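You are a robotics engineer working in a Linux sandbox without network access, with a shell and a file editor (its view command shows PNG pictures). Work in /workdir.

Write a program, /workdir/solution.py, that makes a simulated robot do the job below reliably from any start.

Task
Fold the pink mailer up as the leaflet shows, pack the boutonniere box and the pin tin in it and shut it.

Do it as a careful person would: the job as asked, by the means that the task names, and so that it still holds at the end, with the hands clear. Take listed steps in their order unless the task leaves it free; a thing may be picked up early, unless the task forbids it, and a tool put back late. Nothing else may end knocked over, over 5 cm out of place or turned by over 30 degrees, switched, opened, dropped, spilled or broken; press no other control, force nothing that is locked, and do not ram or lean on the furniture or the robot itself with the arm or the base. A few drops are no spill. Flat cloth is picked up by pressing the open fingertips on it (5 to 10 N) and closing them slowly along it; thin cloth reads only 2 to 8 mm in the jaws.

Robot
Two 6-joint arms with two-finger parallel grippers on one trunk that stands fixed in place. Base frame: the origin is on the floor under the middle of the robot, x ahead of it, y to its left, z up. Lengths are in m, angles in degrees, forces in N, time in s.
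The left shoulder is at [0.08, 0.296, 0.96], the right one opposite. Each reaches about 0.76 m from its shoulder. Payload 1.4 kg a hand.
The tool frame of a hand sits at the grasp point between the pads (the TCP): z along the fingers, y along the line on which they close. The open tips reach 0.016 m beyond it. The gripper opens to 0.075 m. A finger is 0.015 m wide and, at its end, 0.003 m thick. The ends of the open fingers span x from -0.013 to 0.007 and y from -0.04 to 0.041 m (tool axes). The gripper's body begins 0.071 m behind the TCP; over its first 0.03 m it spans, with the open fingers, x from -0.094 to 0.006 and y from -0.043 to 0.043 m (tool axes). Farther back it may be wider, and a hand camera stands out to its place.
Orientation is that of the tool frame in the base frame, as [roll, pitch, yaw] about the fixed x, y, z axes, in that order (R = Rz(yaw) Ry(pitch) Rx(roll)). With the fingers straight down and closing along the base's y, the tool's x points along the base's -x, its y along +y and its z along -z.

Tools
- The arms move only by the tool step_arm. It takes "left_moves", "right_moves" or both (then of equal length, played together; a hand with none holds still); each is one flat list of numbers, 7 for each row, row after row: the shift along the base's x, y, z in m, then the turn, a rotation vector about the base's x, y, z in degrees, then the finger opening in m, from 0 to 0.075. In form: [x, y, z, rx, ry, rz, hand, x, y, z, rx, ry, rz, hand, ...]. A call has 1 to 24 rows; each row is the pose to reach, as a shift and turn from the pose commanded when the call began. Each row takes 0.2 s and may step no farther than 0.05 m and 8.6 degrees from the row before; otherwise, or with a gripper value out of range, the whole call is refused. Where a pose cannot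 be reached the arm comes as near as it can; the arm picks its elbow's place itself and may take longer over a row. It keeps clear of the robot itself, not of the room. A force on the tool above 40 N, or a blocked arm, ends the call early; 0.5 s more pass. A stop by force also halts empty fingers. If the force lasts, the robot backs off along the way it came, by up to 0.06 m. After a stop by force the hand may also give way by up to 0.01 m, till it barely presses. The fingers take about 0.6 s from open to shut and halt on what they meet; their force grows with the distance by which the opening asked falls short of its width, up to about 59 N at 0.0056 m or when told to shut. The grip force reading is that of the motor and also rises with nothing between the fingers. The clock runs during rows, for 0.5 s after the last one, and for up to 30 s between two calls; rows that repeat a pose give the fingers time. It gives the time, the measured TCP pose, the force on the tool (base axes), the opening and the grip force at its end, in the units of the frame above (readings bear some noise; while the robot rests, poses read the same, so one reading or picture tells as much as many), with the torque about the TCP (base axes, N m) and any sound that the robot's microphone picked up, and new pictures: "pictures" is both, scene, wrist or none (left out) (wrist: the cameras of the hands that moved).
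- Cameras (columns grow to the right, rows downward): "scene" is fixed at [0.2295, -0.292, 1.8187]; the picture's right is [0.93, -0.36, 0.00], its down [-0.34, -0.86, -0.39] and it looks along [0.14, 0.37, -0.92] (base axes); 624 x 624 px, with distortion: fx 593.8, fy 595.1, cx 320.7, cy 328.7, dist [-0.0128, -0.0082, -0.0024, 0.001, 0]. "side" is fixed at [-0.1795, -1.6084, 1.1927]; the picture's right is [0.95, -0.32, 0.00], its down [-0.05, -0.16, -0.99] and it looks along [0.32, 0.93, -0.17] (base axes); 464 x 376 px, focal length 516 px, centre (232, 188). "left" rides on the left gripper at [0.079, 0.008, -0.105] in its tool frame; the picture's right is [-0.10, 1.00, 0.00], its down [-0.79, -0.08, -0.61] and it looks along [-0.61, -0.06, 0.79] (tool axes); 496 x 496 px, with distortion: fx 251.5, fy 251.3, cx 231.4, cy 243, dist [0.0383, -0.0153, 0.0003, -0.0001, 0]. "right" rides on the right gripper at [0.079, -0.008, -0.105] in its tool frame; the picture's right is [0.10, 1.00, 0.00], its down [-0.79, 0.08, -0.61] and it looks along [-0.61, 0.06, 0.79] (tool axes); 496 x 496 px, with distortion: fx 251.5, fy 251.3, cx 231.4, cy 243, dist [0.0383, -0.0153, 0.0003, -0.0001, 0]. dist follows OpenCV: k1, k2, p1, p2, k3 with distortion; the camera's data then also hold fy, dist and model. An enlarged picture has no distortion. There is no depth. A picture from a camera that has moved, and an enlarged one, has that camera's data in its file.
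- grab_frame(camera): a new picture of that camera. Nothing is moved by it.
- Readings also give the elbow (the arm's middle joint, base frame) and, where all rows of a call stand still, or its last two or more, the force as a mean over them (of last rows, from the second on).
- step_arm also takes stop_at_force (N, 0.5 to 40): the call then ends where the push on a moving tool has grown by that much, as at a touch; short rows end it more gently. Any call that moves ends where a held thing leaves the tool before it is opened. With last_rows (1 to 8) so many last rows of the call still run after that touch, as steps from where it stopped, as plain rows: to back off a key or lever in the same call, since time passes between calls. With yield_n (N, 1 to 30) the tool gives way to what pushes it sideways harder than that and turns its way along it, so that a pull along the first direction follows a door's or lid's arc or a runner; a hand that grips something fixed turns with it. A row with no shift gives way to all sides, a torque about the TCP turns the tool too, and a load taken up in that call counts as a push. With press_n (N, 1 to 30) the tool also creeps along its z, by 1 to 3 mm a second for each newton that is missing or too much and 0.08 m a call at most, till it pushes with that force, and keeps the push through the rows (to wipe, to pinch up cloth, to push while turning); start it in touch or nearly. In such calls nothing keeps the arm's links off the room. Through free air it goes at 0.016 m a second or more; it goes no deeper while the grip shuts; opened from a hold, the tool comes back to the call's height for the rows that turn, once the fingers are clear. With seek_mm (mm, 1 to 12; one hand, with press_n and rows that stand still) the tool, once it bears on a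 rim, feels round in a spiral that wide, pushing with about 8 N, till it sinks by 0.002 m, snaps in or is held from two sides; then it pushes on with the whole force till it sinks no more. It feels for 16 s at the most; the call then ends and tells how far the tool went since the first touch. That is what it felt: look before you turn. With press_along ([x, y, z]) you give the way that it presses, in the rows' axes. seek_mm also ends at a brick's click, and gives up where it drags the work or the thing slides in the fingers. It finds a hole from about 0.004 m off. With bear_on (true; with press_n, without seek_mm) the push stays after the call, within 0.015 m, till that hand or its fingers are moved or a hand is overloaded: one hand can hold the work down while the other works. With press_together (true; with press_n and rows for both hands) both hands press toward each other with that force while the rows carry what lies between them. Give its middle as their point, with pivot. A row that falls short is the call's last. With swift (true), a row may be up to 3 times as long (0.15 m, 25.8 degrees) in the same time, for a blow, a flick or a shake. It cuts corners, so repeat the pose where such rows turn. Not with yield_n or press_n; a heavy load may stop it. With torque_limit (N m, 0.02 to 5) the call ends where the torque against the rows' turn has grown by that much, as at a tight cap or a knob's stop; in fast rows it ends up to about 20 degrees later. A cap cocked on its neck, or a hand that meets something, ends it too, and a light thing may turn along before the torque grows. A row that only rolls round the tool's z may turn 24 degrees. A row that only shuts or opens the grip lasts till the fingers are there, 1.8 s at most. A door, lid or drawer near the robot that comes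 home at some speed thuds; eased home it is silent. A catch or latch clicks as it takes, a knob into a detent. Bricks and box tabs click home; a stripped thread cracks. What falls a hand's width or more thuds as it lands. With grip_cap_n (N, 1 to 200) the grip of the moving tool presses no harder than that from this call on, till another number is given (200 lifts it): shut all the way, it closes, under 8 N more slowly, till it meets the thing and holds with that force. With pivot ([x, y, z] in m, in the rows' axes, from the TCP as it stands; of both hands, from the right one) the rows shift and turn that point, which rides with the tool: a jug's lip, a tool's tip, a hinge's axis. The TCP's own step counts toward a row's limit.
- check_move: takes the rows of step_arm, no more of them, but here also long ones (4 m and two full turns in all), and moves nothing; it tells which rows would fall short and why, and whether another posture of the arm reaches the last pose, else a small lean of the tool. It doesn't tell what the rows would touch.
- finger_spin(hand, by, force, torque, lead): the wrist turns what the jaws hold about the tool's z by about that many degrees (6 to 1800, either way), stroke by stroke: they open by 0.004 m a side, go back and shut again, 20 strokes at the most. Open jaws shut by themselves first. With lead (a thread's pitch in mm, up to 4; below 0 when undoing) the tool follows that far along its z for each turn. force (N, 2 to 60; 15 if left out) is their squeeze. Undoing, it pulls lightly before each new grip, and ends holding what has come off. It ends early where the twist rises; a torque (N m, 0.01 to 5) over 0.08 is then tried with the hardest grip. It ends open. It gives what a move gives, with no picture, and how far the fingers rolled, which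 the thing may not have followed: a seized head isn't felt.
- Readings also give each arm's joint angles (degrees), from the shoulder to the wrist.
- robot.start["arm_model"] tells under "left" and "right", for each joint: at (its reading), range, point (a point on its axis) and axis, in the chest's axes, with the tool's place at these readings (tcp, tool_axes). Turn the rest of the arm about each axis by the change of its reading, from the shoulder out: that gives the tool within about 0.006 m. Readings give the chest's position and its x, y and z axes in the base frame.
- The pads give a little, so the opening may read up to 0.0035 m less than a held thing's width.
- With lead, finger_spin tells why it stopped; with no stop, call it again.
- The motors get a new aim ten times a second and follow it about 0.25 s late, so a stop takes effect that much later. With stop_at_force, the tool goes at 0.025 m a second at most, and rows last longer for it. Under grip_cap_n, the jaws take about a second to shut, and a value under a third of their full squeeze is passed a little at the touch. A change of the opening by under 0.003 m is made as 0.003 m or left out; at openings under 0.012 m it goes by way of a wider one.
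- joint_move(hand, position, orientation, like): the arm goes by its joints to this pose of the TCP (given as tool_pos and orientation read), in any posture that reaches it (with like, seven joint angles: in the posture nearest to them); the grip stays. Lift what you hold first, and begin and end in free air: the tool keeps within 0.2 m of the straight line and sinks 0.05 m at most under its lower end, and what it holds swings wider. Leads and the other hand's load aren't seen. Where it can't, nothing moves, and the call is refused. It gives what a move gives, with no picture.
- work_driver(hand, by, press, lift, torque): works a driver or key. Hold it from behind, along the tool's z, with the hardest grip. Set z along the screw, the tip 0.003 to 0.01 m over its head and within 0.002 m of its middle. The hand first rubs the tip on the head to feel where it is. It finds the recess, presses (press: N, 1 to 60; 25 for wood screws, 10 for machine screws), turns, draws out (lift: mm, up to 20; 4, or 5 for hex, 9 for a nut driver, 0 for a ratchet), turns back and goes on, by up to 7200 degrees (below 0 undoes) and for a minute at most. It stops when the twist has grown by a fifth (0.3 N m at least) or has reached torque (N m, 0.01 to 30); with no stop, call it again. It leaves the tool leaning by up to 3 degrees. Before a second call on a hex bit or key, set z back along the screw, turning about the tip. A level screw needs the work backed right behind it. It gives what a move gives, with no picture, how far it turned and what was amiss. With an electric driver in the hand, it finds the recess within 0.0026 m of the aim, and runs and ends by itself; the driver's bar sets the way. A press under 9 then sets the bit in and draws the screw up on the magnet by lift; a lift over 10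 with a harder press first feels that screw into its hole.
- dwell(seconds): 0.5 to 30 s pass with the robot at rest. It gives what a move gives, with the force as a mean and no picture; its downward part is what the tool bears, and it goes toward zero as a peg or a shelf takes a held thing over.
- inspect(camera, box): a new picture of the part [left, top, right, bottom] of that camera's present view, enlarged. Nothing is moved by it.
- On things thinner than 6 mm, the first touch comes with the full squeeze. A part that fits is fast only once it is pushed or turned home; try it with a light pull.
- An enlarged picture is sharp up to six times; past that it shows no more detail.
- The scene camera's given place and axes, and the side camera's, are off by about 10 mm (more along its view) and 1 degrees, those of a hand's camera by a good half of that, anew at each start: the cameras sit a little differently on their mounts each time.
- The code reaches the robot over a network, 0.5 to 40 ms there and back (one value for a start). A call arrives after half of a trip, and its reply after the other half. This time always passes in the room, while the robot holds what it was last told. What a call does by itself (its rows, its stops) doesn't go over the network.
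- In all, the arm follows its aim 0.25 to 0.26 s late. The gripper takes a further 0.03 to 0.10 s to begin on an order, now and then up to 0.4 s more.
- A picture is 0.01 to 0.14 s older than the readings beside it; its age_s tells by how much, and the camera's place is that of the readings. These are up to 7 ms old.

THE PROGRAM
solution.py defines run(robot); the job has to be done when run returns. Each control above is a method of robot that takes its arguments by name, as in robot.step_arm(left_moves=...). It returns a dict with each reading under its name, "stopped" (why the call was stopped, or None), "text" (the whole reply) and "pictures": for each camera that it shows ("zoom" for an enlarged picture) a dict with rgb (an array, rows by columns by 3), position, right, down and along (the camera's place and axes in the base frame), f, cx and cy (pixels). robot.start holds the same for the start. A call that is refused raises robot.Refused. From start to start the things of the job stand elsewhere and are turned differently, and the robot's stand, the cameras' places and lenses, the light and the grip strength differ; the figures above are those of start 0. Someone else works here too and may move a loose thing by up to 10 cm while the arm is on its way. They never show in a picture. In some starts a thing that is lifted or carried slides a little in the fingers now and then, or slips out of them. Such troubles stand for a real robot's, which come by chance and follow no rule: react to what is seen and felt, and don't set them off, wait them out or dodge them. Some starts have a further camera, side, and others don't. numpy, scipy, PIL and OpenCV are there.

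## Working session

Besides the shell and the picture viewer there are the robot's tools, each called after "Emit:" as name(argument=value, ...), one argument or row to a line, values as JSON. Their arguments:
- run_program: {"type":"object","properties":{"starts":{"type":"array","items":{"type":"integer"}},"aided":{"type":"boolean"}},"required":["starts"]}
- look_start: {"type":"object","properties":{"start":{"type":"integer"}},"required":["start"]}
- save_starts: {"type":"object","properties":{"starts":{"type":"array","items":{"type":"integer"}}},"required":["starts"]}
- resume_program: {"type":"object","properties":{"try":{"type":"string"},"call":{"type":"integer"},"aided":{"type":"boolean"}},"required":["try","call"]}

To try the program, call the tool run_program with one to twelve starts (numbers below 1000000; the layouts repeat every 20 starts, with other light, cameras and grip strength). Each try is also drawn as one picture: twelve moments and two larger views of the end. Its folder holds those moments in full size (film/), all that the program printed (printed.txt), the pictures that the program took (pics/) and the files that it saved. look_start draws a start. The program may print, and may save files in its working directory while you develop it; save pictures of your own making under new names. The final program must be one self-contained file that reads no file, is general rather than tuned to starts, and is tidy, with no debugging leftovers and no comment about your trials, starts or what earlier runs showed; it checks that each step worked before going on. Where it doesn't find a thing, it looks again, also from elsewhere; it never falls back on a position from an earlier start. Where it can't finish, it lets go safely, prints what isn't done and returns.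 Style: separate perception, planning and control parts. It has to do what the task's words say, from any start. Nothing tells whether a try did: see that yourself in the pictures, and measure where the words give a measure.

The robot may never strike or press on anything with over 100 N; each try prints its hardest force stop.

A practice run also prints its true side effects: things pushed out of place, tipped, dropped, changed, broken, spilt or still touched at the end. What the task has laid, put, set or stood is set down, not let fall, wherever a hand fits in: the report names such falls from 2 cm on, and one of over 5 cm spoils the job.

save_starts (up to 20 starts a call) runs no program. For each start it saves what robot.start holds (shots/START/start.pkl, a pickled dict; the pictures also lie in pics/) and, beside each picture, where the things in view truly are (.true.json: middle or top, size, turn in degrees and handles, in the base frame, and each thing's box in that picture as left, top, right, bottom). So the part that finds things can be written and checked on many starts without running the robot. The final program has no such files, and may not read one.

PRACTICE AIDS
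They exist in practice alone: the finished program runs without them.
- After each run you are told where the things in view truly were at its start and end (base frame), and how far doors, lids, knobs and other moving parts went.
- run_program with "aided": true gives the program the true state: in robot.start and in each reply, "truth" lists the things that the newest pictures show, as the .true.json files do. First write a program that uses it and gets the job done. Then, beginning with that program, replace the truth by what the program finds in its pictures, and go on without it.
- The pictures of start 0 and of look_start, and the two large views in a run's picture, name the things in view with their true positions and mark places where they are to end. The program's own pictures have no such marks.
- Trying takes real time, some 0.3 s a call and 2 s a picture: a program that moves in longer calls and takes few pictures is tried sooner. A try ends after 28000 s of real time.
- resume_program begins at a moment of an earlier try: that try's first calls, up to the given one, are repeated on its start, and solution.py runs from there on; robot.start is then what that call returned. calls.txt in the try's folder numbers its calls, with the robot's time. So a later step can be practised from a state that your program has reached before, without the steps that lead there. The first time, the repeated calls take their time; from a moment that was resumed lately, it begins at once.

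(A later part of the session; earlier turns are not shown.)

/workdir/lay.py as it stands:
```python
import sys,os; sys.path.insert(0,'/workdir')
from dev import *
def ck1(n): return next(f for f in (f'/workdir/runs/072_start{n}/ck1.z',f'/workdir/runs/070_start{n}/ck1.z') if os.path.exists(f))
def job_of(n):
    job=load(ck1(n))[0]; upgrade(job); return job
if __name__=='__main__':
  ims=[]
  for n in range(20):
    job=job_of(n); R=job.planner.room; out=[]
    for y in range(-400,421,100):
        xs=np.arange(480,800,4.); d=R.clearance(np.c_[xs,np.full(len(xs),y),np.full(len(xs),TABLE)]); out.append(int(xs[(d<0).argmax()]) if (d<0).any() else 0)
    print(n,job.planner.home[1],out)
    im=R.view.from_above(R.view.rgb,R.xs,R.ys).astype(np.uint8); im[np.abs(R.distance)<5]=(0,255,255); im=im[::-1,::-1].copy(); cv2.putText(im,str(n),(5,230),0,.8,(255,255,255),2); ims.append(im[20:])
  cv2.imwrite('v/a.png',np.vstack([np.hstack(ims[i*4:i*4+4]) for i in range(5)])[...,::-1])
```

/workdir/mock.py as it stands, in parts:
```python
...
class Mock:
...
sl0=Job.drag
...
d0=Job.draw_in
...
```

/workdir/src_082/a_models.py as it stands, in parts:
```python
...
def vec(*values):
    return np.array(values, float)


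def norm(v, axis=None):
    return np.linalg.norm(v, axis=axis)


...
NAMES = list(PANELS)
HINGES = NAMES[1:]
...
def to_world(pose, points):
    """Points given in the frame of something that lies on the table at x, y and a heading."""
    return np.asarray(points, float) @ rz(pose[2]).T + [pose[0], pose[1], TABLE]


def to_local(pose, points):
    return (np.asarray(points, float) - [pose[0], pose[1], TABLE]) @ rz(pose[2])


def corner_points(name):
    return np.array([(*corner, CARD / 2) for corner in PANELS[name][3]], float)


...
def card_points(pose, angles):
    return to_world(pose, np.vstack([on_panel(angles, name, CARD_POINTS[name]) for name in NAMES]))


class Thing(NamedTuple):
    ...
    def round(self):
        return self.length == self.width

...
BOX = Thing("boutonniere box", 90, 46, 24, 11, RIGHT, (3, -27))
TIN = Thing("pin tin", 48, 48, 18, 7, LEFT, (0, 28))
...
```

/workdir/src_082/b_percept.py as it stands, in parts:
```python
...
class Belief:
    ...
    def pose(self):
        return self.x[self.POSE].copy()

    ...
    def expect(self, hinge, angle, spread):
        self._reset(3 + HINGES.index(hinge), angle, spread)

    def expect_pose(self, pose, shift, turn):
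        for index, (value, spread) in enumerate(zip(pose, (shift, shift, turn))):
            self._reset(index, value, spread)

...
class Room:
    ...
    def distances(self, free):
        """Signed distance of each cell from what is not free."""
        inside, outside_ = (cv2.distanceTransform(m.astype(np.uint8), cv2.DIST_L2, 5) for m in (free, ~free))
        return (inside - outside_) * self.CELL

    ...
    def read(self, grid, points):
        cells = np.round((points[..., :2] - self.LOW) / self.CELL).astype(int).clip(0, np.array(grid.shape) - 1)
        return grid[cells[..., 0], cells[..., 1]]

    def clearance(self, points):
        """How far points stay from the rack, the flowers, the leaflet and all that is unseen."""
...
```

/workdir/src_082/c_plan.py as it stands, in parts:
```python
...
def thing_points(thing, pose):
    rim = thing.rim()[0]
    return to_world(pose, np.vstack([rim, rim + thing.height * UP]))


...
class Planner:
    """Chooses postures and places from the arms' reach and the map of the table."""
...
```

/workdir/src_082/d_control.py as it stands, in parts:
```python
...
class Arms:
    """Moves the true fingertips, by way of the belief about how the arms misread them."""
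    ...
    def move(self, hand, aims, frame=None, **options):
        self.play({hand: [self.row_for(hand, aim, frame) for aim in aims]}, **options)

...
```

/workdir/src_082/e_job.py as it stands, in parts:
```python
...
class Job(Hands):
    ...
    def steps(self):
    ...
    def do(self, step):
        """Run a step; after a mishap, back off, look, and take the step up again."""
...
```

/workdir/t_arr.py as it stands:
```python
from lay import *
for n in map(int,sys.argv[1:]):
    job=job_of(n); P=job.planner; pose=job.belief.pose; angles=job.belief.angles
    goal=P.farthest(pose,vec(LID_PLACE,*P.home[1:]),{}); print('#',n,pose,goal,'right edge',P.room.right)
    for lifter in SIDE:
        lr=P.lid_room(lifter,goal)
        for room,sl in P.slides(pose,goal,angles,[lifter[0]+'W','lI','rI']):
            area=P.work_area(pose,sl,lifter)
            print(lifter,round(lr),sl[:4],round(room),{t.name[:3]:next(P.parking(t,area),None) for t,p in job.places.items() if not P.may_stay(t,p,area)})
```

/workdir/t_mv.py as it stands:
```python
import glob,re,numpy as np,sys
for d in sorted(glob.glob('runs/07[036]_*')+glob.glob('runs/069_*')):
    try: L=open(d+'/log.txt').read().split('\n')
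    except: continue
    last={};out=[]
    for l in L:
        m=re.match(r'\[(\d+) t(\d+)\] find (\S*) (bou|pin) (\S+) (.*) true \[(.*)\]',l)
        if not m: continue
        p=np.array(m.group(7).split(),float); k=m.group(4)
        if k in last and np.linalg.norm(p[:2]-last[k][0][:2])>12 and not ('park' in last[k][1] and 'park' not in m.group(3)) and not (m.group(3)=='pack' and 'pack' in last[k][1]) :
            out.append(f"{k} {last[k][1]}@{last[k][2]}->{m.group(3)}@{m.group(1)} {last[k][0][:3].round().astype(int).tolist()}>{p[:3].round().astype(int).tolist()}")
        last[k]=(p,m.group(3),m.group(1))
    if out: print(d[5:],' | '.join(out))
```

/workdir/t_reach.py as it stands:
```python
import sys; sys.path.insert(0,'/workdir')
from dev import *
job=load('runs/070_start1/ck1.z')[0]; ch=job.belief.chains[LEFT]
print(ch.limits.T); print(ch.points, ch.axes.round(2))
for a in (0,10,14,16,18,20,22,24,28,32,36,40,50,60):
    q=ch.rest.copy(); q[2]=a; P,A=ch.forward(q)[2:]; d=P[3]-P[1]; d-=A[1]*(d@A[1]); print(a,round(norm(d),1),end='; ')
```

View /workdir/v/a.png

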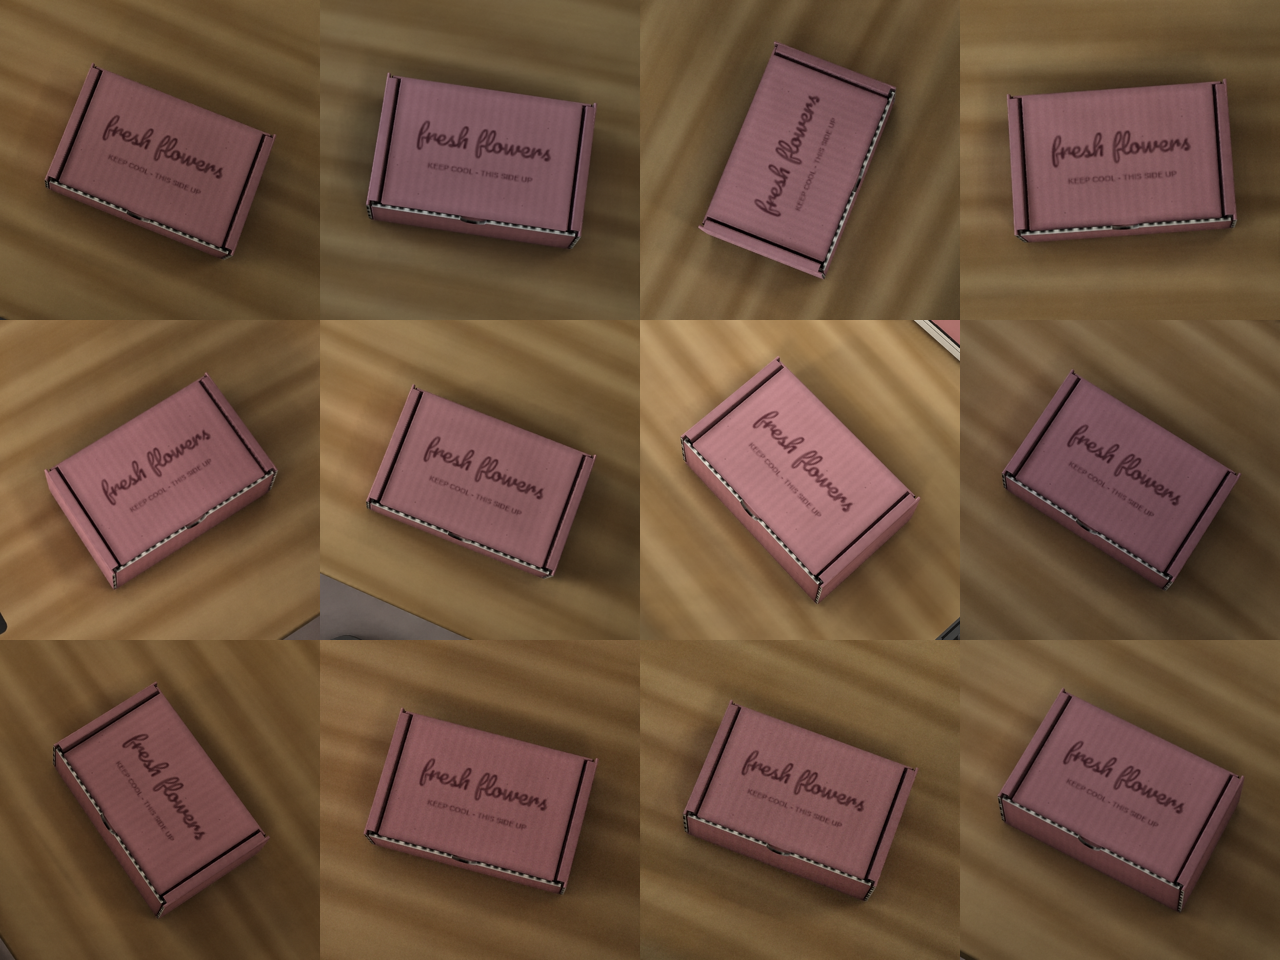

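```bash
cd /workdir; sed -n 16,109p src/e_job.py; ls runs/082_start50/pics | grep png | sort -n | tail -42 | tr '\n' ' '; echo; ls runs/082_start51/pics | grep png | sort -n | tail -42 | tr '\n' ' '
```

```text
class Hands:
    """What all steps share: looking, going out and back, holding the card down, trying again."""

    def __init__(self, robot):
        self.belief = Belief({hand: Chain(robot.start, hand) for hand in SIDE})
        self.arms, self.eyes = Arms(robot, self.belief), Eyes(robot, self.belief)
        self.planner, self.holder = None, None

    def angle(self, hinge):
        return self.belief.angles[hinge]

    def about(self, hinge, doubt):
        return self.angle(hinge), self.angle(hinge) - doubt, self.angle(hinge) + doubt

    def picture(self, camera):
        return self.eyes.whole(camera, self.arms.reply)

    def look(self, *hands, shift=2.5, **doubts):
        return self.eyes.look(self.arms.reply, ["scene", *hands], shift, doubts)

    def glance(self, hand, shift=0.7, **doubts):
        return self.eyes.look(self.arms.reply, [hand], shift, doubts)[0]

    def withdraw(self, *hands):
        """Up, and out to where the hand's camera overlooks the mailer."""
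        ways, middle = {}, self.planner.home[1] if self.planner else 0
        for hand in hands:
            station = Aim(vec(380, middle + 225 * SIDE[hand], 175), jaws_along(hand, 35, 10), OPEN)
            ways[hand] = self.arms.way_over(hand, station, 175, WORLD)
        self.arms.play(ways, grip_cap_n=200)
        for hand in hands:
            self.arms.resync(hand)
            self.arms.trail[hand] = [self.arms.sent[hand]]

    def approach(self, hand, aim, height=150.0):
        """Go to an aim near the card and check from there that the card lies as believed."""
        self.arms.over(hand, aim, height)
        self.arms.move(hand, [aim] * 2)
        before = self.belief.pose
        self.glance(hand)
        if norm((self.belief.pose - before) * [1, 1, 3]) > 20:
            raise Blocked("the mailer has moved")

    @contextmanager
    def holding(self, hand, aim, force, lead_in=25.0, height=150.0):
        """Keep the card from sliding: a shut finger comes in along its axis and presses on it."""
        aim = aim._replace(tip=aim.tip + standoff(aim.axes, UP))
        self.approach(hand, aim.back(lead_in), height)
        self.arms.move(hand, [aim.back(15)], step=12)
        aim = self.arms.touch(hand, aim)
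        with self.pressing(hand, aim, force):
            yield
        self.arms.move(hand, [aim.plus(0, 0, 8).back(lead_in)], step=20)
        self.withdraw(hand)

    @contextmanager
    def pressing(self, hand, aim, force):
        force = vec(*force)
        self.arms.move(hand, [aim.pushing(force * k) for k in (0.25, 0.5, 0.75, 1)], step=6)
        self.holder = hand
        yield
        self.holder = None
        self.arms.move(hand, [aim.pushing(force * k) for k in (0.75, 0.5, 0.25, 0)], step=6)
        if not aim.width:
            self.arms.move(hand, [aim.plus(0, 0, 8)], step=5)

    def back_off(self, *hands):
        """After a mishap: the working hand goes back the way it came, then the one that holds."""
        for hand in sorted(hands, key=lambda hand: hand == self.holder):
            self.arms.retreat(hand)
        if self.holder in hands:
            self.holder = None

    def achieve(self, what, hand, act, check, good, enough=None, tries=3):
        """Act and look till the result is good; after the last try, enough will do."""
        start = self.belief.pose
        for _ in range(tries):
            if good():
                return
            if self.holder and not near_pose(self.belief.pose, start, 11, 4.5):
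                raise Blocked("the mailer has slid from under the hand")
            try:
                act()
            except Blocked:
                self.back_off(hand)
            check()
        if not (enough or good)():
            raise Unfinished(what)

    def bend(self, what, hand, act, hinge, doubt, good, enough, **others):
        """Work a hinge till it rests at an angle that is good, or in the end at least enough."""
        self.achieve(what, hand, act, lambda: self.look(hand, **{hinge: doubt}, **others),
                     lambda: self.angle(hinge) >= good, lambda: self.angle(hinge) >= enough)

866_zoom.png 867_scene.png 870_zoom.png 888_zoom.png 889_zoom.png 890_scene.png 911_zoom.png 912_zoom.png 913_scene.png 914_zoom.png 915_zoom.png 916_scene.png 972_zoom.png 973_zoom.png 981_right.png 988_zoom.png 995_zoom.png 999_left.png 1007_zoom.png 1016_zoom.png 1019_right.png 1030_zoom.png 1031_zoom.png 1032_zoom.png 1035_right.png 1043_zoom.png 1066_zoom.png 1067_zoom.png 1075_left.png 1084_zoom.png 1109_zoom.png 1110_zoom.png 1117_left.png 1136_right.png 1152_zoom.png 1166_zoom.png 1167_zoom.png 1207_zoom.png 1208_zoom.png 1214_zoom.png 1215_zoom.png 1216_zoom.png 
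801_zoom.png 814_zoom.png 815_zoom.png 818_zoom.png 833_zoom.png 834_zoom.png 857_zoom.png 858_zoom.png 859_zoom.png 860_zoom.png 907_zoom.png 908_zoom.png 916_right.png 918_scene.png 922_right.png 932_zoom.png 940_zoom.png 944_left.png 954_zoom.png 964_zoom.png 968_right.png 979_zoom.png 980_zoom.png 981_zoom.png 984_right.png 994_zoom.png 1018_zoom.png 1019_zoom.png 1027_left.png 1034_zoom.png 1058_zoom.png 1059_zoom.png 1066_left.png 1085_right.png 1100_zoom.png 1114_zoom.png 1115_zoom.png 1155_zoom.png 1156_zoom.png 1162_zoom.png 1163_zoom.png 1164_zoom.png 
```

```bash
cd /workdir; cat mk.sh; wc -l mock.py t_arr.py t_mv.py t_reach.py; cat mock.py | cut -c1-260
```

```text
#!/bin/bash
s=$1; shift
echo "$@" | tr ' ' '\n' | xargs -P 2 -I{} sh -c "OMP_NUM_THREADS=1 python3 mock.py $s {} > mk/{}.txt 2>&1"
for n in "$@"; do cat mk/$n.txt | grep -v '^  t \|blockcard:([-]\?[0-2],\|^  drag\|withdraw .card:(4' | sed -E 's/ +/ /g; s/np.float64//g; s/\. / /g; s/\.\]/]/g; s/^(# [0-9]+).*/\1/' | cut -c1-160; done
  75 mock.py
   9 t_arr.py
  13 t_mv.py
   6 t_reach.py
 103 total
"""offline dry run: readings follow commands, perception believes what is expected"""
import sys; sys.path.insert(0,'/workdir')
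import dev; from dev import *
import clear, lay
from scipy.spatial.transform import Rotation as Rot
OWN=[k for k in NAMES for _ in CARD_POINTS[k]]
class Refused(Exception): pass
def blockgap(ch,q,pts):
    P,A=ch.forward(q)[2:]; a=A[4]*np.sign((P[4]-P[5])@A[4]); M=np.array([a,A[3],np.cross(a,A[3])]); d=np.abs((pts-P[4])@M.T-[23,0,0])-[33,29,31]
    return norm(d.clip(0),1)+d.max(1).clip(None,0)
class Mock:
    Refused=Refused
    def __init__(s,job):
        s.job=job; s.t=0; s.n=0; s.cmd={h:list(job.arms.sent[h]) for h in SIDE}; s.q={h:read_arm(job.arms.reply,h)[0] for h in SIDE}; s.w={h:75. for h in SIDE}; s.worst={}; s.bad=0
    def reply(s):
        r={'text':'','stopped':None,'t':s.t}
        for h in SIDE:
            p,R,w=s.cmd[h]; q=np.insert(s.q[h],2,0)
            r|={h+'_tool_pos':p/1000,h+'_orientation':Rot.from_matrix(R).as_euler('xyz',degrees=True),h+'_joint angles':q,h+'_width':s.w[h]/1000,h+'_wrist_force':[0,0,0]}
        return r
    def note(s,k,v,lim,x=''):
        if v<lim:
            w=where(); d=s.worst.setdefault(w,{}); h=RIGHT if k[0]=='r' else LEFT; b=s.job.belief; p,R=b.true_tool(h,s.q[h],*s.cmd[h][:2])
            d[k]=min(d.get(k,(99,)),(round(v),tuple(to_local(b.pose,p+R[:,2]*16).round().astype(int).tolist()),x))
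    def step_arm(s,**a):
        s.n+=1; rows={h:np.array(a[h+'_moves']).reshape(-1,7) for h in SIDE if h+'_moves' in a}; c0={h:list(s.cmd[h]) for h in SIDE}; n=len(next(iter(rows.values()))); assert 1<=n<=24 and all(len(r)==n for r in rows.values())
        b=s.job.belief; w=where(); s.t+=.5+.2*n
        for i in range(n):
            for h,r in rows.items():
                p=c0[h][0]+r[i,:3]*1000; R=rotation(r[i,3:6])@c0[h][1]
                assert norm(p-s.cmd[h][0])<50 and norm(rotvec(R@s.cmd[h][1].T))<8.6,('long row',w)
                ch=b.chains[h]; s.q[h],e=min(ch.inverse(p,R,s.q[h]),ch.inverse(p,R),key=lambda t:t[1]) if s.bad else ch.inverse(p,R,s.q[h]); s.bad=max(0,s.bad-1)+20*(e>2); s.cmd[h]=[p,R,r[i,6]*1000]
                if e>2: s.note(h[0]+'IK',-e,0)
                m=np.minimum(s.q[h]-ch.limits[:,0],ch.limits[:,1]-s.q[h]); s.note(h[0]+'jt',m.min(),3,f'j{m.argmin()}={s.q[h][m.argmin()]:.0f}')
                floor=3 if re.search('drag|front_gripped|crease_tuck|latch',w) else 47 if re.search('pick|park|pack|set_down',w) else 68 if 'prise' in w else 0
                s.w[h]=max(s.cmd[h][2],floor if s.cmd[h][2]<floor else 0)
            T={h:b.true_tool(h,s.q[h],*s.cmd[h][:2]) for h in SIDE}; H={h:(T[h][0]+T[h][1][:,2]*16,T[h][1],s.w[h]) for h in SIDE}
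            if norm(H[LEFT][0]-H[RIGHT][0])<300: s.note('hands',clear.handgap(H[LEFT],H[RIGHT]),38)
            for h in rows:
                pts=H[h][0]+hand_points(s.w[h])@H[h][1].T
                s.note(h[0]+'board',clear.board(H[h][0]-[0,0,730],H[h][1],s.w[h],0),5); s.note(h[0]+'room',s.job.planner.room.clearance(pts).min(),8); s.note(h[0]+'blockroom',s.job.planner.room.clearance(b.chains[h].housing(s.q[h])).min(),8)
                if n>0: P=card_points(b.pose,b.angles); g=blockgap(b.chains[h],s.q[h],P); s.note(h[0]+'blockcard',g.min(),3,OWN[g.argmin()])
                if not re.search('pick|pack|park|set_down|draw',w) and s.stage<9:
                    for t,pl in s.job.places.items(): s.note(h[0]+t.name[:3],clear.sdf((thing_points(t,pl)-H[h][0])@H[h][1],s.w[h]).min(),8)
                if n>1 and re.search('withdraw|approach|pick|pack|park',w.split('>')[-1]):
                    g=clear.sdf((card_points(b.pose,b.angles)-H[h][0])@H[h][1],s.w[h]); s.note(h[0]+'card',g.min(),8,OWN[g.argmin()])
        r=s.reply()
        if 'latch' in w: r['heard']='click'
        return r
    def dwell(s,seconds): s.t+=seconds; return s.reply()
    def check_move(s,**a): return {'text':'ok'}
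def look(s,reply,cameras,shift,doubts):
    M.looks+=len(cameras)
    for k,(a,_,_) in doubts.items(): s.belief.expect(k,a,1)
    return [None]
sl0=Job.drag
def drag(s,sl): print('  drag',sl[:4],sl.goal); sl0(s,sl)
Job.drag=drag
Eyes.look=look; Eyes.whole=lambda s,c,r:None; Belief.see=lambda s,v:1
E.find_thing=lambda v,t,*a:M.job.places[t]
d0=Job.draw_in
def draw(s,t): d0(s,t); print('  draw',t.name); s.places[t][:2]-=[55,10]
Job.draw_in=draw
def touch(s,h,aim): s.move(h,[aim]); return aim
Arms.touch=touch
for d in sys.argv[2:]:
    job=lay.job_of(int(d)); M=Mock(job); M.looks=0; job.arms.robot=job.eyes.robot=M; print('#',d,job.belief.pose,job.planner.home,*job.places.values())
    for i,(name,step) in list(enumerate(job.steps()))[1:int(sys.argv[1])+1]:
        t=time.time(); M.worst={}; M.stage=i
        try: job.do(step)
        except Unfinished as e: print('UNFINISHED',e); break
        if i==1: print(' ',job.first,job.belief.pose,*job.places.values(),f'cpu{time.time()-t:.0f}')
        for k,v in M.worst.items():
          if not(len(v)==1 and (re.search('push_front|front_wall>act',k) and 'hands' in v or min(v.values())[0]>=5)): print('  ',i,k,' '.join(f'{a}:{b}' for a,b in v.items()))
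    print('  t',round(M.t),'calls',M.n,'pics',M.looks)
```

```bash
cd /workdir; cat lay.py | cut -c1-240; cat t_arr.py t_mv.py | cut -c1-260; sed -n '/^class Planner/,/def arrange/p' src/c_plan.py
```

```text
import sys,os; sys.path.insert(0,'/workdir')
from dev import *
def ck1(n): return next(f for f in (f'/workdir/runs/072_start{n}/ck1.z',f'/workdir/runs/070_start{n}/ck1.z') if os.path.exists(f))
def job_of(n):
    job=load(ck1(n))[0]; upgrade(job); return job
if __name__=='__main__':
  ims=[]
  for n in range(20):
    job=job_of(n); R=job.planner.room; out=[]
    for y in range(-400,421,100):
        xs=np.arange(480,800,4.); d=R.clearance(np.c_[xs,np.full(len(xs),y),np.full(len(xs),TABLE)]); out.append(int(xs[(d<0).argmax()]) if (d<0).any() else 0)
    print(n,job.planner.home[1],out)
    im=R.view.from_above(R.view.rgb,R.xs,R.ys).astype(np.uint8); im[np.abs(R.distance)<5]=(0,255,255); im=im[::-1,::-1].copy(); cv2.putText(im,str(n),(5,230),0,.8,(255,255,255),2); ims.append(im[20:])
  cv2.imwrite('v/a.png',np.vstack([np.hstack(ims[i*4:i*4+4]) for i in range(5)])[...,::-1])
from lay import *
for n in map(int,sys.argv[1:]):
    job=job_of(n); P=job.planner; pose=job.belief.pose; angles=job.belief.angles
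    goal=P.farthest(pose,vec(LID_PLACE,*P.home[1:]),{}); print('#',n,pose,goal,'right edge',P.room.right)
    for lifter in SIDE:
        lr=P.lid_room(lifter,goal)
        for room,sl in P.slides(pose,goal,angles,[lifter[0]+'W','lI','rI']):
            area=P.work_area(pose,sl,lifter)
            print(lifter,round(lr),sl[:4],round(room),{t.name[:3]:next(P.parking(t,area),None) for t,p in job.places.items() if not P.may_stay(t,p,area)})
import glob,re,numpy as np,sys
for d in sorted(glob.glob('runs/07[036]_*')+glob.glob('runs/069_*')):
    try: L=open(d+'/log.txt').read().split('\n')
    except: continue
    last={};out=[]
    for l in L:
        m=re.match(r'\[(\d+) t(\d+)\] find (\S*) (bou|pin) (\S+) (.*) true \[(.*)\]',l)
        if not m: continue
        p=np.array(m.group(7).split(),float); k=m.group(4)
        if k in last and np.linalg.norm(p[:2]-last[k][0][:2])>12 and not ('park' in last[k][1] and 'park' not in m.group(3)) and not (m.group(3)=='pack' and 'pack' in last[k][1]) :
            out.append(f"{k} {last[k][1]}@{last[k][2]}->{m.group(3)}@{m.group(1)} {last[k][0][:3].round().astype(int).tolist()}>{p[:3].round().astype(int).tolist()}")
        last[k]=(p,m.group(3),m.group(1))
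    if out: print(d[5:],' | '.join(out))
class Planner:
    """Chooses postures and places from the arms' reach and the map of the table."""

    def __init__(self, belief, room):
        self.belief, self.chains, self.room = belief, belief.chains, room
        self.home = vec(425, np.clip(room.right + 255, -10, 45), 0)

    def margin(self, hand, aim, frame, obstacles=None):
        """The least room in mm that a pose leaves."""
        q, p, R = self.belief.command(hand, *aim.tool(frame), rounds=1)
        points = np.vstack([aim.hand(frame), self.chains[hand].housing(q)])
        trunk = norm(np.c_[points[:, 0] - 150, np.abs(points[:, 2] - 850) - 22].clip(0), 1).min()
        rooms = [self.chains[hand].slack(p, R, q), trunk - 26, self.room.clearance(points).min()]
        if obstacles is not None:
            gap = norm(points[:, None] - obstacles[None], 2).min() - 12
            rooms.append(min(gap, 8 * gap))
        return min(rooms)

    def farthest(self, start, goal, angles):
        """The goal, drawn back toward the robot till the card clears the leaflet all the way."""
        def room(pose):
            points = np.vstack([on_panel(angles, k, corner_points(k)) for k in ("K", "lW", "rW")])
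            return self.room.clearance(to_world(pose, points)).min()

        goal, need = goal.copy(), min(8, room(start) - 2)
        while goal[0] > 275 and min(map(room, glide(start, goal, 8)[1:])) < need:
            goal[0] -= 5
        return goal

    def best_back(self, hand, aims, backs, liked, obstacles=None):
        """Of the leans back, the one that leaves most room; aims gives (aim, frame) pairs for one."""
        rooms = [min(self.margin(hand, aim, frame, obstacles) for aim, frame in aims(back)) for back in backs]
        return max((min(room, 30) - abs(back - liked) / 6, back) for room, back in zip(rooms, backs))

    def prise(self, flap, pose, angles):
        """Room, lean back and hand for prising a flap."""
        def aims(back):
            return [(prise_path(flap, hand, back)[0](roll), pose) for roll in (-3, 16, 34)]

        choices = []
        for hand in SIDE:
            room, back = self.best_back(hand, aims, (-10, 0, 10, 20, 30, 38), 12, raised(pose, angles))
            choices.append((room - 3 * (hand != side_of(flap)), back, hand))
        return max(choices)

    def lift(self, wing, pose):
        """The lean back for holding a wing, and the angle to which the wrist can then lift the lid."""
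        def merit(back):
            scoop = scoop_path(wing, 20, back)
            path = lift_path(scoop(1), wing, {})
            room = min(self.margin(hand, aim, pose) for aim in (scoop(0), scoop_entry(wing, 20, back)))
            top = next((a - 5 for a in range(50, 86, 5) if self.margin(hand, path(a), pose) < 6), 85)
            return top + 5 * min(room - 6, 0), back, max(top, 55)

        hand = side_of(wing)
        return max(map(merit, (-8, -4, 0, 4, 8)))[1:]

    def slides(self, pose, goal, angles, flaps):
        """The ways to slide the mailer by one of some flaps, each with the room it leaves, best first."""
        def aims(back):
            path = scoop_path(flap, 20, back)
            return [(aim, place) for aim in (scoop_entry(flap, 20, back), path(1)) for place in (pose, goal)]

        choices = []
        for flap in flaps:
            room, prise_back, priser = self.prise(flap, pose, angles)
            hold_room, hold_back = self.best_back(side_of(flap), aims, (-8, 0, 8, 16), 4)
            room = min(room, hold_room) if angles.get(flap, 0) < RAISED else hold_room
            choices.append((room, Slide(flap, priser, prise_back, hold_back, goal)))
        return sorted(choices, key=lambda choice: -choice[0])

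    def lid_room(self, hand, pose):
        """The room that a hand has behind the lid, where the blank lies flat and further out."""
        swings = (behind_lid(hand, 24), pose), (behind_lid(hand, 58), vec(LID_PLACE, *self.home[1:]))
        return min(self.margin(hand, aim, frame) for (path, beside, start), frame in swings
                   for aim in (beside, path(start)))

    def arrange(self, pose, angles, places):
```

```bash
cd /workdir; cat > t_dist.py <<'E'
from lay import *
for n in range(20):
    job=job_of(n); R=job.planner.room; p=job.belief.pose
    card=card_points(p,job.belief.angles); sup=R.distances(R.bare)
    row=f"{n:2d} {p.round()} right {R.right:.0f} front {R.front:.0f} cardroom {R.clearance(card).min():.0f}"
    for t,pl in job.places.items():
        P=thing_points(t,pl); row+=f" | {to_local(p,pl)[:2].round()} gap {norm(P[:,None,:2]-card[None,:,:2],2).min():.0f} sup {R.read(sup,P).min():.0f} sh {norm(pl[:2]-job.belief.chains[t.packer].points[1,:2]):.0f}"
    print(row)
E
python3 t_dist.py
```

```text
 0 [391. 156. -24.] right -268 front 208 cardroom 28 | [ 286. -205.] gap 86 sup 80 sh 513 | [-193.  161.] gap 66 sup 44 sh 219
 1 [409.  30.  38.] right -272 front 220 cardroom 32 | [  51. -318.] gap 54 sup 36 sh 579 | [313. 249.] gap 135 sup 72 sh 443
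 2 [301.  36.  -6.] right -268 front 168 cardroom 16 | [ 185. -194.] gap 17 sup 48 sh 409 | [114. 298.] gap 75 sup 86 sh 372
 3 [355. -18.  -5.] right -368 front 172 cardroom 28 | [ 130. -210.] gap 29 sup 88 sh 399 | [ 98. 384.] gap 144 sup 69 sh 409
 4 [300.  81.  -4.] right -268 front 168 cardroom 54 | [ 110. -227.] gap 33 sup 76 sh 348 | [261. 196.] gap 61 sup 32 sh 501
 5 [309. 101.  -4.] right -264 front 172 cardroom 14 | [ 209. -197.] gap 25 sup 116 sh 469 | [-37. 297.] gap 53 sup 32 sh 234
 6 [433. 142.  34.] right -268 front 216 cardroom 14 | [ -85. -268.] gap 34 sup 116 sh 469 | [205. 241.] gap 85 sup 34 sh 420
 7 [304.  97. -25.] right -224 front 172 cardroom 43 | [ 165. -187.] gap 8 sup 40 sh 341 | [ 91. 351.] gap 111 sup 124 sh 465
 8 [296. -72.  -2.] right -372 front 168 cardroom 20 | [ 162. -210.] gap 32 sup 43 sh 372 | [188. 389.] gap 193 sup 87 sh 419
 9 [299.  94.  -4.] right -276 front 172 cardroom 76 | [ 150. -260.] gap 60 sup 72 sh 373 | [-39. 277.] gap 32 sup 52 sh 215
10 [328.  56. -26.] right -376 front 184 cardroom 64 | [  74. -324.] gap 56 sup 48 sh 177 | [ 54. 295.] gap 49 sup 87 sh 431
11 [301.  18. -15.] right -328 front 164 cardroom 72 | [ 214. -234.] gap 55 sup 23 sh 375 | [166. 302.] gap 116 sup 153 sh 463
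12 [420. 144. -26.] right -284 front 272 cardroom 49 | [ 206. -224.] gap 53 sup 108 sh 459 | [-81. 254.] gap 20 sup 12 sh 395
13 [396. -69.  27.] right -368 front 224 cardroom 29 | [ -32. -276.] gap 25 sup 14 sh 418 | [383. 330.] gap 242 sup 17 sh 515
14 [447. 184.  -2.] right -232 front 276 cardroom 28 | [ 148. -283.] gap 66 sup 108 sh 548 | [175. 219.] gap 63 sup 131 sh 557
15 [262.   7.  12.] right -332 front 160 cardroom 52 | [ 197. -262.] gap 80 sup 84 sh 439 | [209. 242.] gap 85 sup 118 sh 339
16 [324.  30.   9.] right -376 front 160 cardroom 16 | [ 105. -321.] gap 89 sup 68 sh 400 | [183. 270.] gap 114 sup 93 sh 389
17 [239.  10.  12.] right -320 front 136 cardroom 17 | [ 173. -214.] gap 34 sup 98 sh 403 | [285. 251.] gap 119 sup 105 sh 391
18 [276.  26. -11.] right -284 front 156 cardroom 33 | [ 245. -175.] gap 27 sup 48 sh 421 | [-85. 319.] gap 79 sup 60 sh 183
19 [391. 120. -33.] right -276 front 224 cardroom 56 | [ 310. -175.] gap 66 sup 32 sh 494 | [-123.  166.] gap 11 sup 132 sh 299
```

```bash
cd /workdir; cat > mock2.py <<'E'
import sys; A=sys.argv[1:]; sys.argv=['x','1']
import mock; from mock import *
def draw(s,t,aim,way,beyond): d0(s,t,aim,way,beyond); mock.M.ev.append('draw '+t.name[:3]); s.places[t]=s.places[t]+vec(*way[:2]*.85,0)
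Job.draw_in=draw
def touch(s,h,aim,frame=None): s.move(h,[aim],frame); return aim
Arms.touch=touch
def drag(s,sl): mock.M.ev.append('drag '+sl.flap); sl0(s,sl)
Job.drag=drag
pk0=Job.park
def park(s,t,spot): mock.M.ev.append(f'park {t.name[:3]}{spot.astype(int).tolist()}'); pk0(s,t,spot)
Job.park=park
def make(seed):
    rng=np.random.default_rng(seed); job=lay.job_of(seed%20); R=job.planner.room; p0=job.belief.pose; sup=R.distances(R.bare); flat=job.belief.angles
    job.planner=Planner(job.belief,R)
    while 1:
        p=vec(p0[0]+rng.uniform(-25,25),p0[1]+rng.uniform(-70,70),rng.uniform(-39,39)); card=card_points(p,flat)
        if R.clearance(card).min()>12 and card[:,0].min()>R.front-15 and card[:,1].min()>R.right+15: break
    job.belief.x[:3]=p
    for t,(a,b) in ((BOX,(-345,-180)),(TIN,(190,470))):
        for _ in range(5000):
            q=vec(rng.uniform(240,650),p[1]+rng.uniform(a,b),0 if t.round else rng.uniform(-90,90)); P=thing_points(t,q)
            if R.read(sup,P).min()>12 and norm(P[:,None,:2]-card[None,:,:2],2).min()>10 and norm(q[:2]-job.belief.chains[t.packer].points[1,:2])<585 and not inside_card(p,q): break
        job.places[t]=q
    return job
def inside_card(p,q): return any(cv2.pointPolygonTest(cv2.convexHull(to_world(p,corner_points(k))[:,:2].astype(np.float32)),tuple(map(float,q[:2])),False)>0 for k in NAMES)
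def stand(job):
    for k in HINGES: job.belief.expect(k,{'T':80,'I':99,'W':0}.get(k[-1],0 if k in 'LK' else 90),.5)
    job.belief.expect_pose(job.planner.home,1,1)
def one(seed,stages):
    job=make(seed); M=mock.M=Mock(job); M.looks=0; M.ev=[]; job.arms.robot=job.eyes.robot=M; t=time.time()
    head=f"#{seed} {job.belief.pose.round()} "+' '.join(str(v.round()) for v in job.places.values()); bad=[]
    for i,(name,step) in enumerate(job.steps()):
        if i not in stages: continue
        if i==9 and 8 not in stages: stand(job)
        M.worst={}; M.stage=i
        try: job.do(step)
        except Unfinished as e: bad.append(f'UNFINISHED {i} {e}'); break
        except Exception as e: bad.append(f'CRASH {i} {traceback.format_exc()[-300:]}'); break
        for k,v in M.worst.items():
            v={a:b for a,b in v.items() if b[0]<({'IK':-8,'jt':-99,'blockcard':-4,'ands':20,'card':0,'board':0,'room':-4,'blockroom':-4}.get(a[1:],2))}
            if v: bad.append(f"{i} {k.split('>',1)[-1]} "+' '.join(f'{a}:{b[0]}' for a,b in v.items()))
    print(re.sub(r'\.| +(?= )','',head),job.first[0],' '.join(M.ev),f'cpu{time.time()-t:.0f}',*['\n     '+b for b in bad],flush=True)
if __name__=='__main__':
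    stages=eval(A[0])
    for s in eval(A[1]): one(s,stages)
E
export OMP_NUM_THREADS=1; (timeout 280 python3 mock2.py "[1,2,3,9,10]" "range(100,110)" > mk/r1.txt 2>&1 &  timeout 280 python3 mock2.py "[1,2,3,9,10]" "range(110,120)" > mk/r2.txt 2>&1; wait); cat mk/r1.txt mk/r2.txt | cut -c1-200
```

```text
#100 [406 213 15] [318 30 -39] [498 566 0] l park bou[564, -235, 0] drag rI cpu17
#101 [414 1 33] [ 332 -211 33] [607 352 0] l park bou[564, -235, 0] drag lW cpu15
#102 [291 62 -3] [ 605 -190 89] [382 470 0] r park bou[660, -223, 0] draw bou park pin[540, 215, 0] drag rW drag lI cpu20
#103 [346 -57 -25] [ 359 -293 36] [420 268 0] l park bou[576, -283, 0] park pin[552, 323, 0] drag lI cpu18
#104 [317 108 -22] [ 291 -175 46] [541 414 0] l park bou[564, -235, 0] drag lW cpu15
#105 [309 86 -23] [ 602 -169 20] [357 432 0] r park bou[660, -222, 30] park pin[540, 228, 0] drag rW drag lI cpu22 
     1 park>pick lroom:-11 
     1 park lroom:-8 
     1 prise>withdraw hands:11
#106 [424 211 30] [603 -93 73] [510 472 0] l park bou[564, -235, 0] draw bou drag rI cpu21 
     1 scoop>approach rIK:-24 
     1 drag>scoop rIK:-24 
     1 drag rIK:-15
#107 [312 94 0] [ 536 -104 69] [285 366 0] l park bou[576, -182, 0] drag lW drag rI cpu17
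#108 [314 -54 -30] [ 493 -311 10] [382 199 0] r park bou[576, -331, 0] park pin[540, 239, 0] drag rW drag lI cpu18
#109 [324 162 2] [ 513 -149 47] [503 505 0] l park bou[564, -235, 0] drag lW cpu14
#110 [349 58 17] [ 446 -247 68] [455 322 0] l park bou[564, -247, 0] park pin[552, 323, 0] drag rI cpu19
#111 [283 -29 0] [ 510 -247 -70] [567 433 0] l park bou[564, -247, 0] park pin[636, 239, 0] drag lW cpu22 
     1 park>pick lIK:-225 lroom:-18 
     1 park lroom:-14
#112 [396 85 -0] [ 579 -217 -34] [536 289 0] l park bou[564, -247, 0] park pin[552, 323, 0] drag rI cpu19
#113 [ 374 -118 -28] [ 648 -310 40] [272 278 0] r drag rW cpu15
#114 [458 199 11] [ 469 -118 -33] [586 511 0] l park bou[564, -202, 0] drag rI draw pin park pin[552, 260, 0] cpu25 
     10 pick>draw_in lroom:-23 
     10 draw_in>withdraw lroom:-12 
     10 park lIK:-212
#115 [272 22 3] [ 497 -256 -51] [417 254 0] l park bou[564, -247, 0] park pin[552, 311, 0] drag lW drag rI cpu20
#116 [314 36 -15] [ 446 -256 -58] [249 304 0] l park bou[564, -247, 0] park pin[564, 311, 0] drag lW drag rI cpu23
#117 [247 46 -1] [ 440 -144 -27] [392 241 0] l park bou[564, -247, 0] park pin[552, 311, 0] drag lW drag rI cpu18
#118 [298 87 -17] [ 328 -170 -83] [516 537 0] l park bou[564, -247, 0] drag lW drag rI cpu15
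#119 [394 52 5] [ 275 -185 -85] [524 365 0] l park bou[564, -235, 0] drag rI cpu14
```

```bash
cd /workdir; sed -i 's/if R.read(sup,P).min()>12 and/if q[1]<470 and R.read(sup,P).min()>12 and/; s/if R.clearance(card).min()>12 and/if -90<p[1]<205 and R.clearance(card).min()>12 and/' mock2.py; export OMP_NUM_THREADS=1; (timeout 570 python3 mock2.py "[1,2,3,9,10]" "range(120,150)" > mk/r1.txt 2>&1 &  timeout 570 python3 mock2.py "[1,2,3,9,10]" "range(150,180)" > mk/r2.txt 2>&1; wait); cat mk/r1.txt mk/r2.txt | grep -c '^#'; cat mk/r1.txt mk/r2.txt | grep -B1 '^     ' | grep -v '^--' | cut -c1-200
```

```text
60
#120 [393 138 37] [ 504 -202 -5] [382 382 0] l park bou[564, -235, 0] drag lW cpu14 
     1 scoop>approach lroom:-20 
     1 drag>scoop lroom:-28 
     1 drag lroom:-15
#126 [408 204 -34] [283 -62 -58] [545 410 0] r park pin[612, 263, 0] drag rW cpu19 
     3 prise>act rbou:-3
#136 [306 -30 -30] [ 572 -289 -62] [295 299 0] r park bou[600, -331, 0] park pin[552, 227, 0] drag rW drag lI cpu23 
     3 drag>scoop lroom:-12
#140 [400 173 16] [332 -73 11] [432 424 0] l park bou[564, -235, 0] park pin[612, 359, 0] drag rI cpu22 
     1 park>pick lroom:-8 
     1 park lroom:-8
#141 [421 99 -39] [ 314 -157 18] [398 372 0] r park bou[648, -247, 0] cpu6 
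     UNFINISHED 1 the boutonniere box is out of reach
#142 [314 -20 27] [ 254 -225 -9] [470 251 0] r park bou[660, -223, 0] cpu6 
     UNFINISHED 1 the boutonniere box is out of reach
#144 [315 20 -16] [ 626 -189 -1] [451 256 0] l park pin[588, 311, 0] drag lI cpu18 
     3 prise>act rroom:-6
#146 [408 175 39] [ 570 -152 -30] [640 394 0] l park bou[564, -235, 0] park pin[372, 383, 0] drag lW cpu19 
     1 scoop>approach lroom:-20 
     1 drag>scoop lroom:-36 
     1 drag lroom:-15 
     1 drag>withdraw lIK:-10
#149 [310 88 -24] [ 354 -151 14] [274 318 0] r park bou[648, -247, 0] drag rW cpu14 
     1 prise>withdraw hands:10
#156 [306 -40 -31] [ 622 -263 -51] [413 186 0] r park bou[600, -331, 0] park pin[552, 227, 0] drag rW drag lI cpu19 
     3 drag>scoop lroom:-12
#165 [327 102 -26] [ 563 -159 -82] [275 418 0] r park bou[660, -222, 0] park pin[540, 228, 0] drag rW drag lI cpu21 
     1 park>pick lroom:-11 
     1 park lroom:-11 
     1 prise>withdraw hands:17 
     2 lift rIK:-20
#166 [431 171 34] [538 -73 20] [432 385 0] l park bou[564, -235, 0] drag lW drag lW cpu20 
     1 prise>act lpin:-4 
     1 drag>scoop lroom:-20
#170 [342 121 28] [ 252 -215 29] [607 333 0] l park bou[564, -247, 0] cpu6 
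     UNFINISHED 1 the boutonniere box is out of reach
#176 [300 -8 -26] [ 564 -241 66] [468 364 0] r park bou[600, -331, 0] drag rW drag lI cpu14 
     3 drag>scoop lroom:-12
#178 [289 -5 7] [ 429 -230 14] [383 443 0] l park bou[564, -247, 0] park pin[552, 311, 0] drag lW drag rI cpu20 
     1 park lIK:-114
#179 [412 182 36] [293 -42 -64] [483 461 0] l park bou[564, -235, 0] park pin[384, 383, 0] drag lW cpu16 
     1 scoop>approach lroom:-20 lblockroom:-21 
     1 drag>scoop lroom:-39 lblockroom:-37 
     1 drag lroom:-14 lblockroom:-9
```

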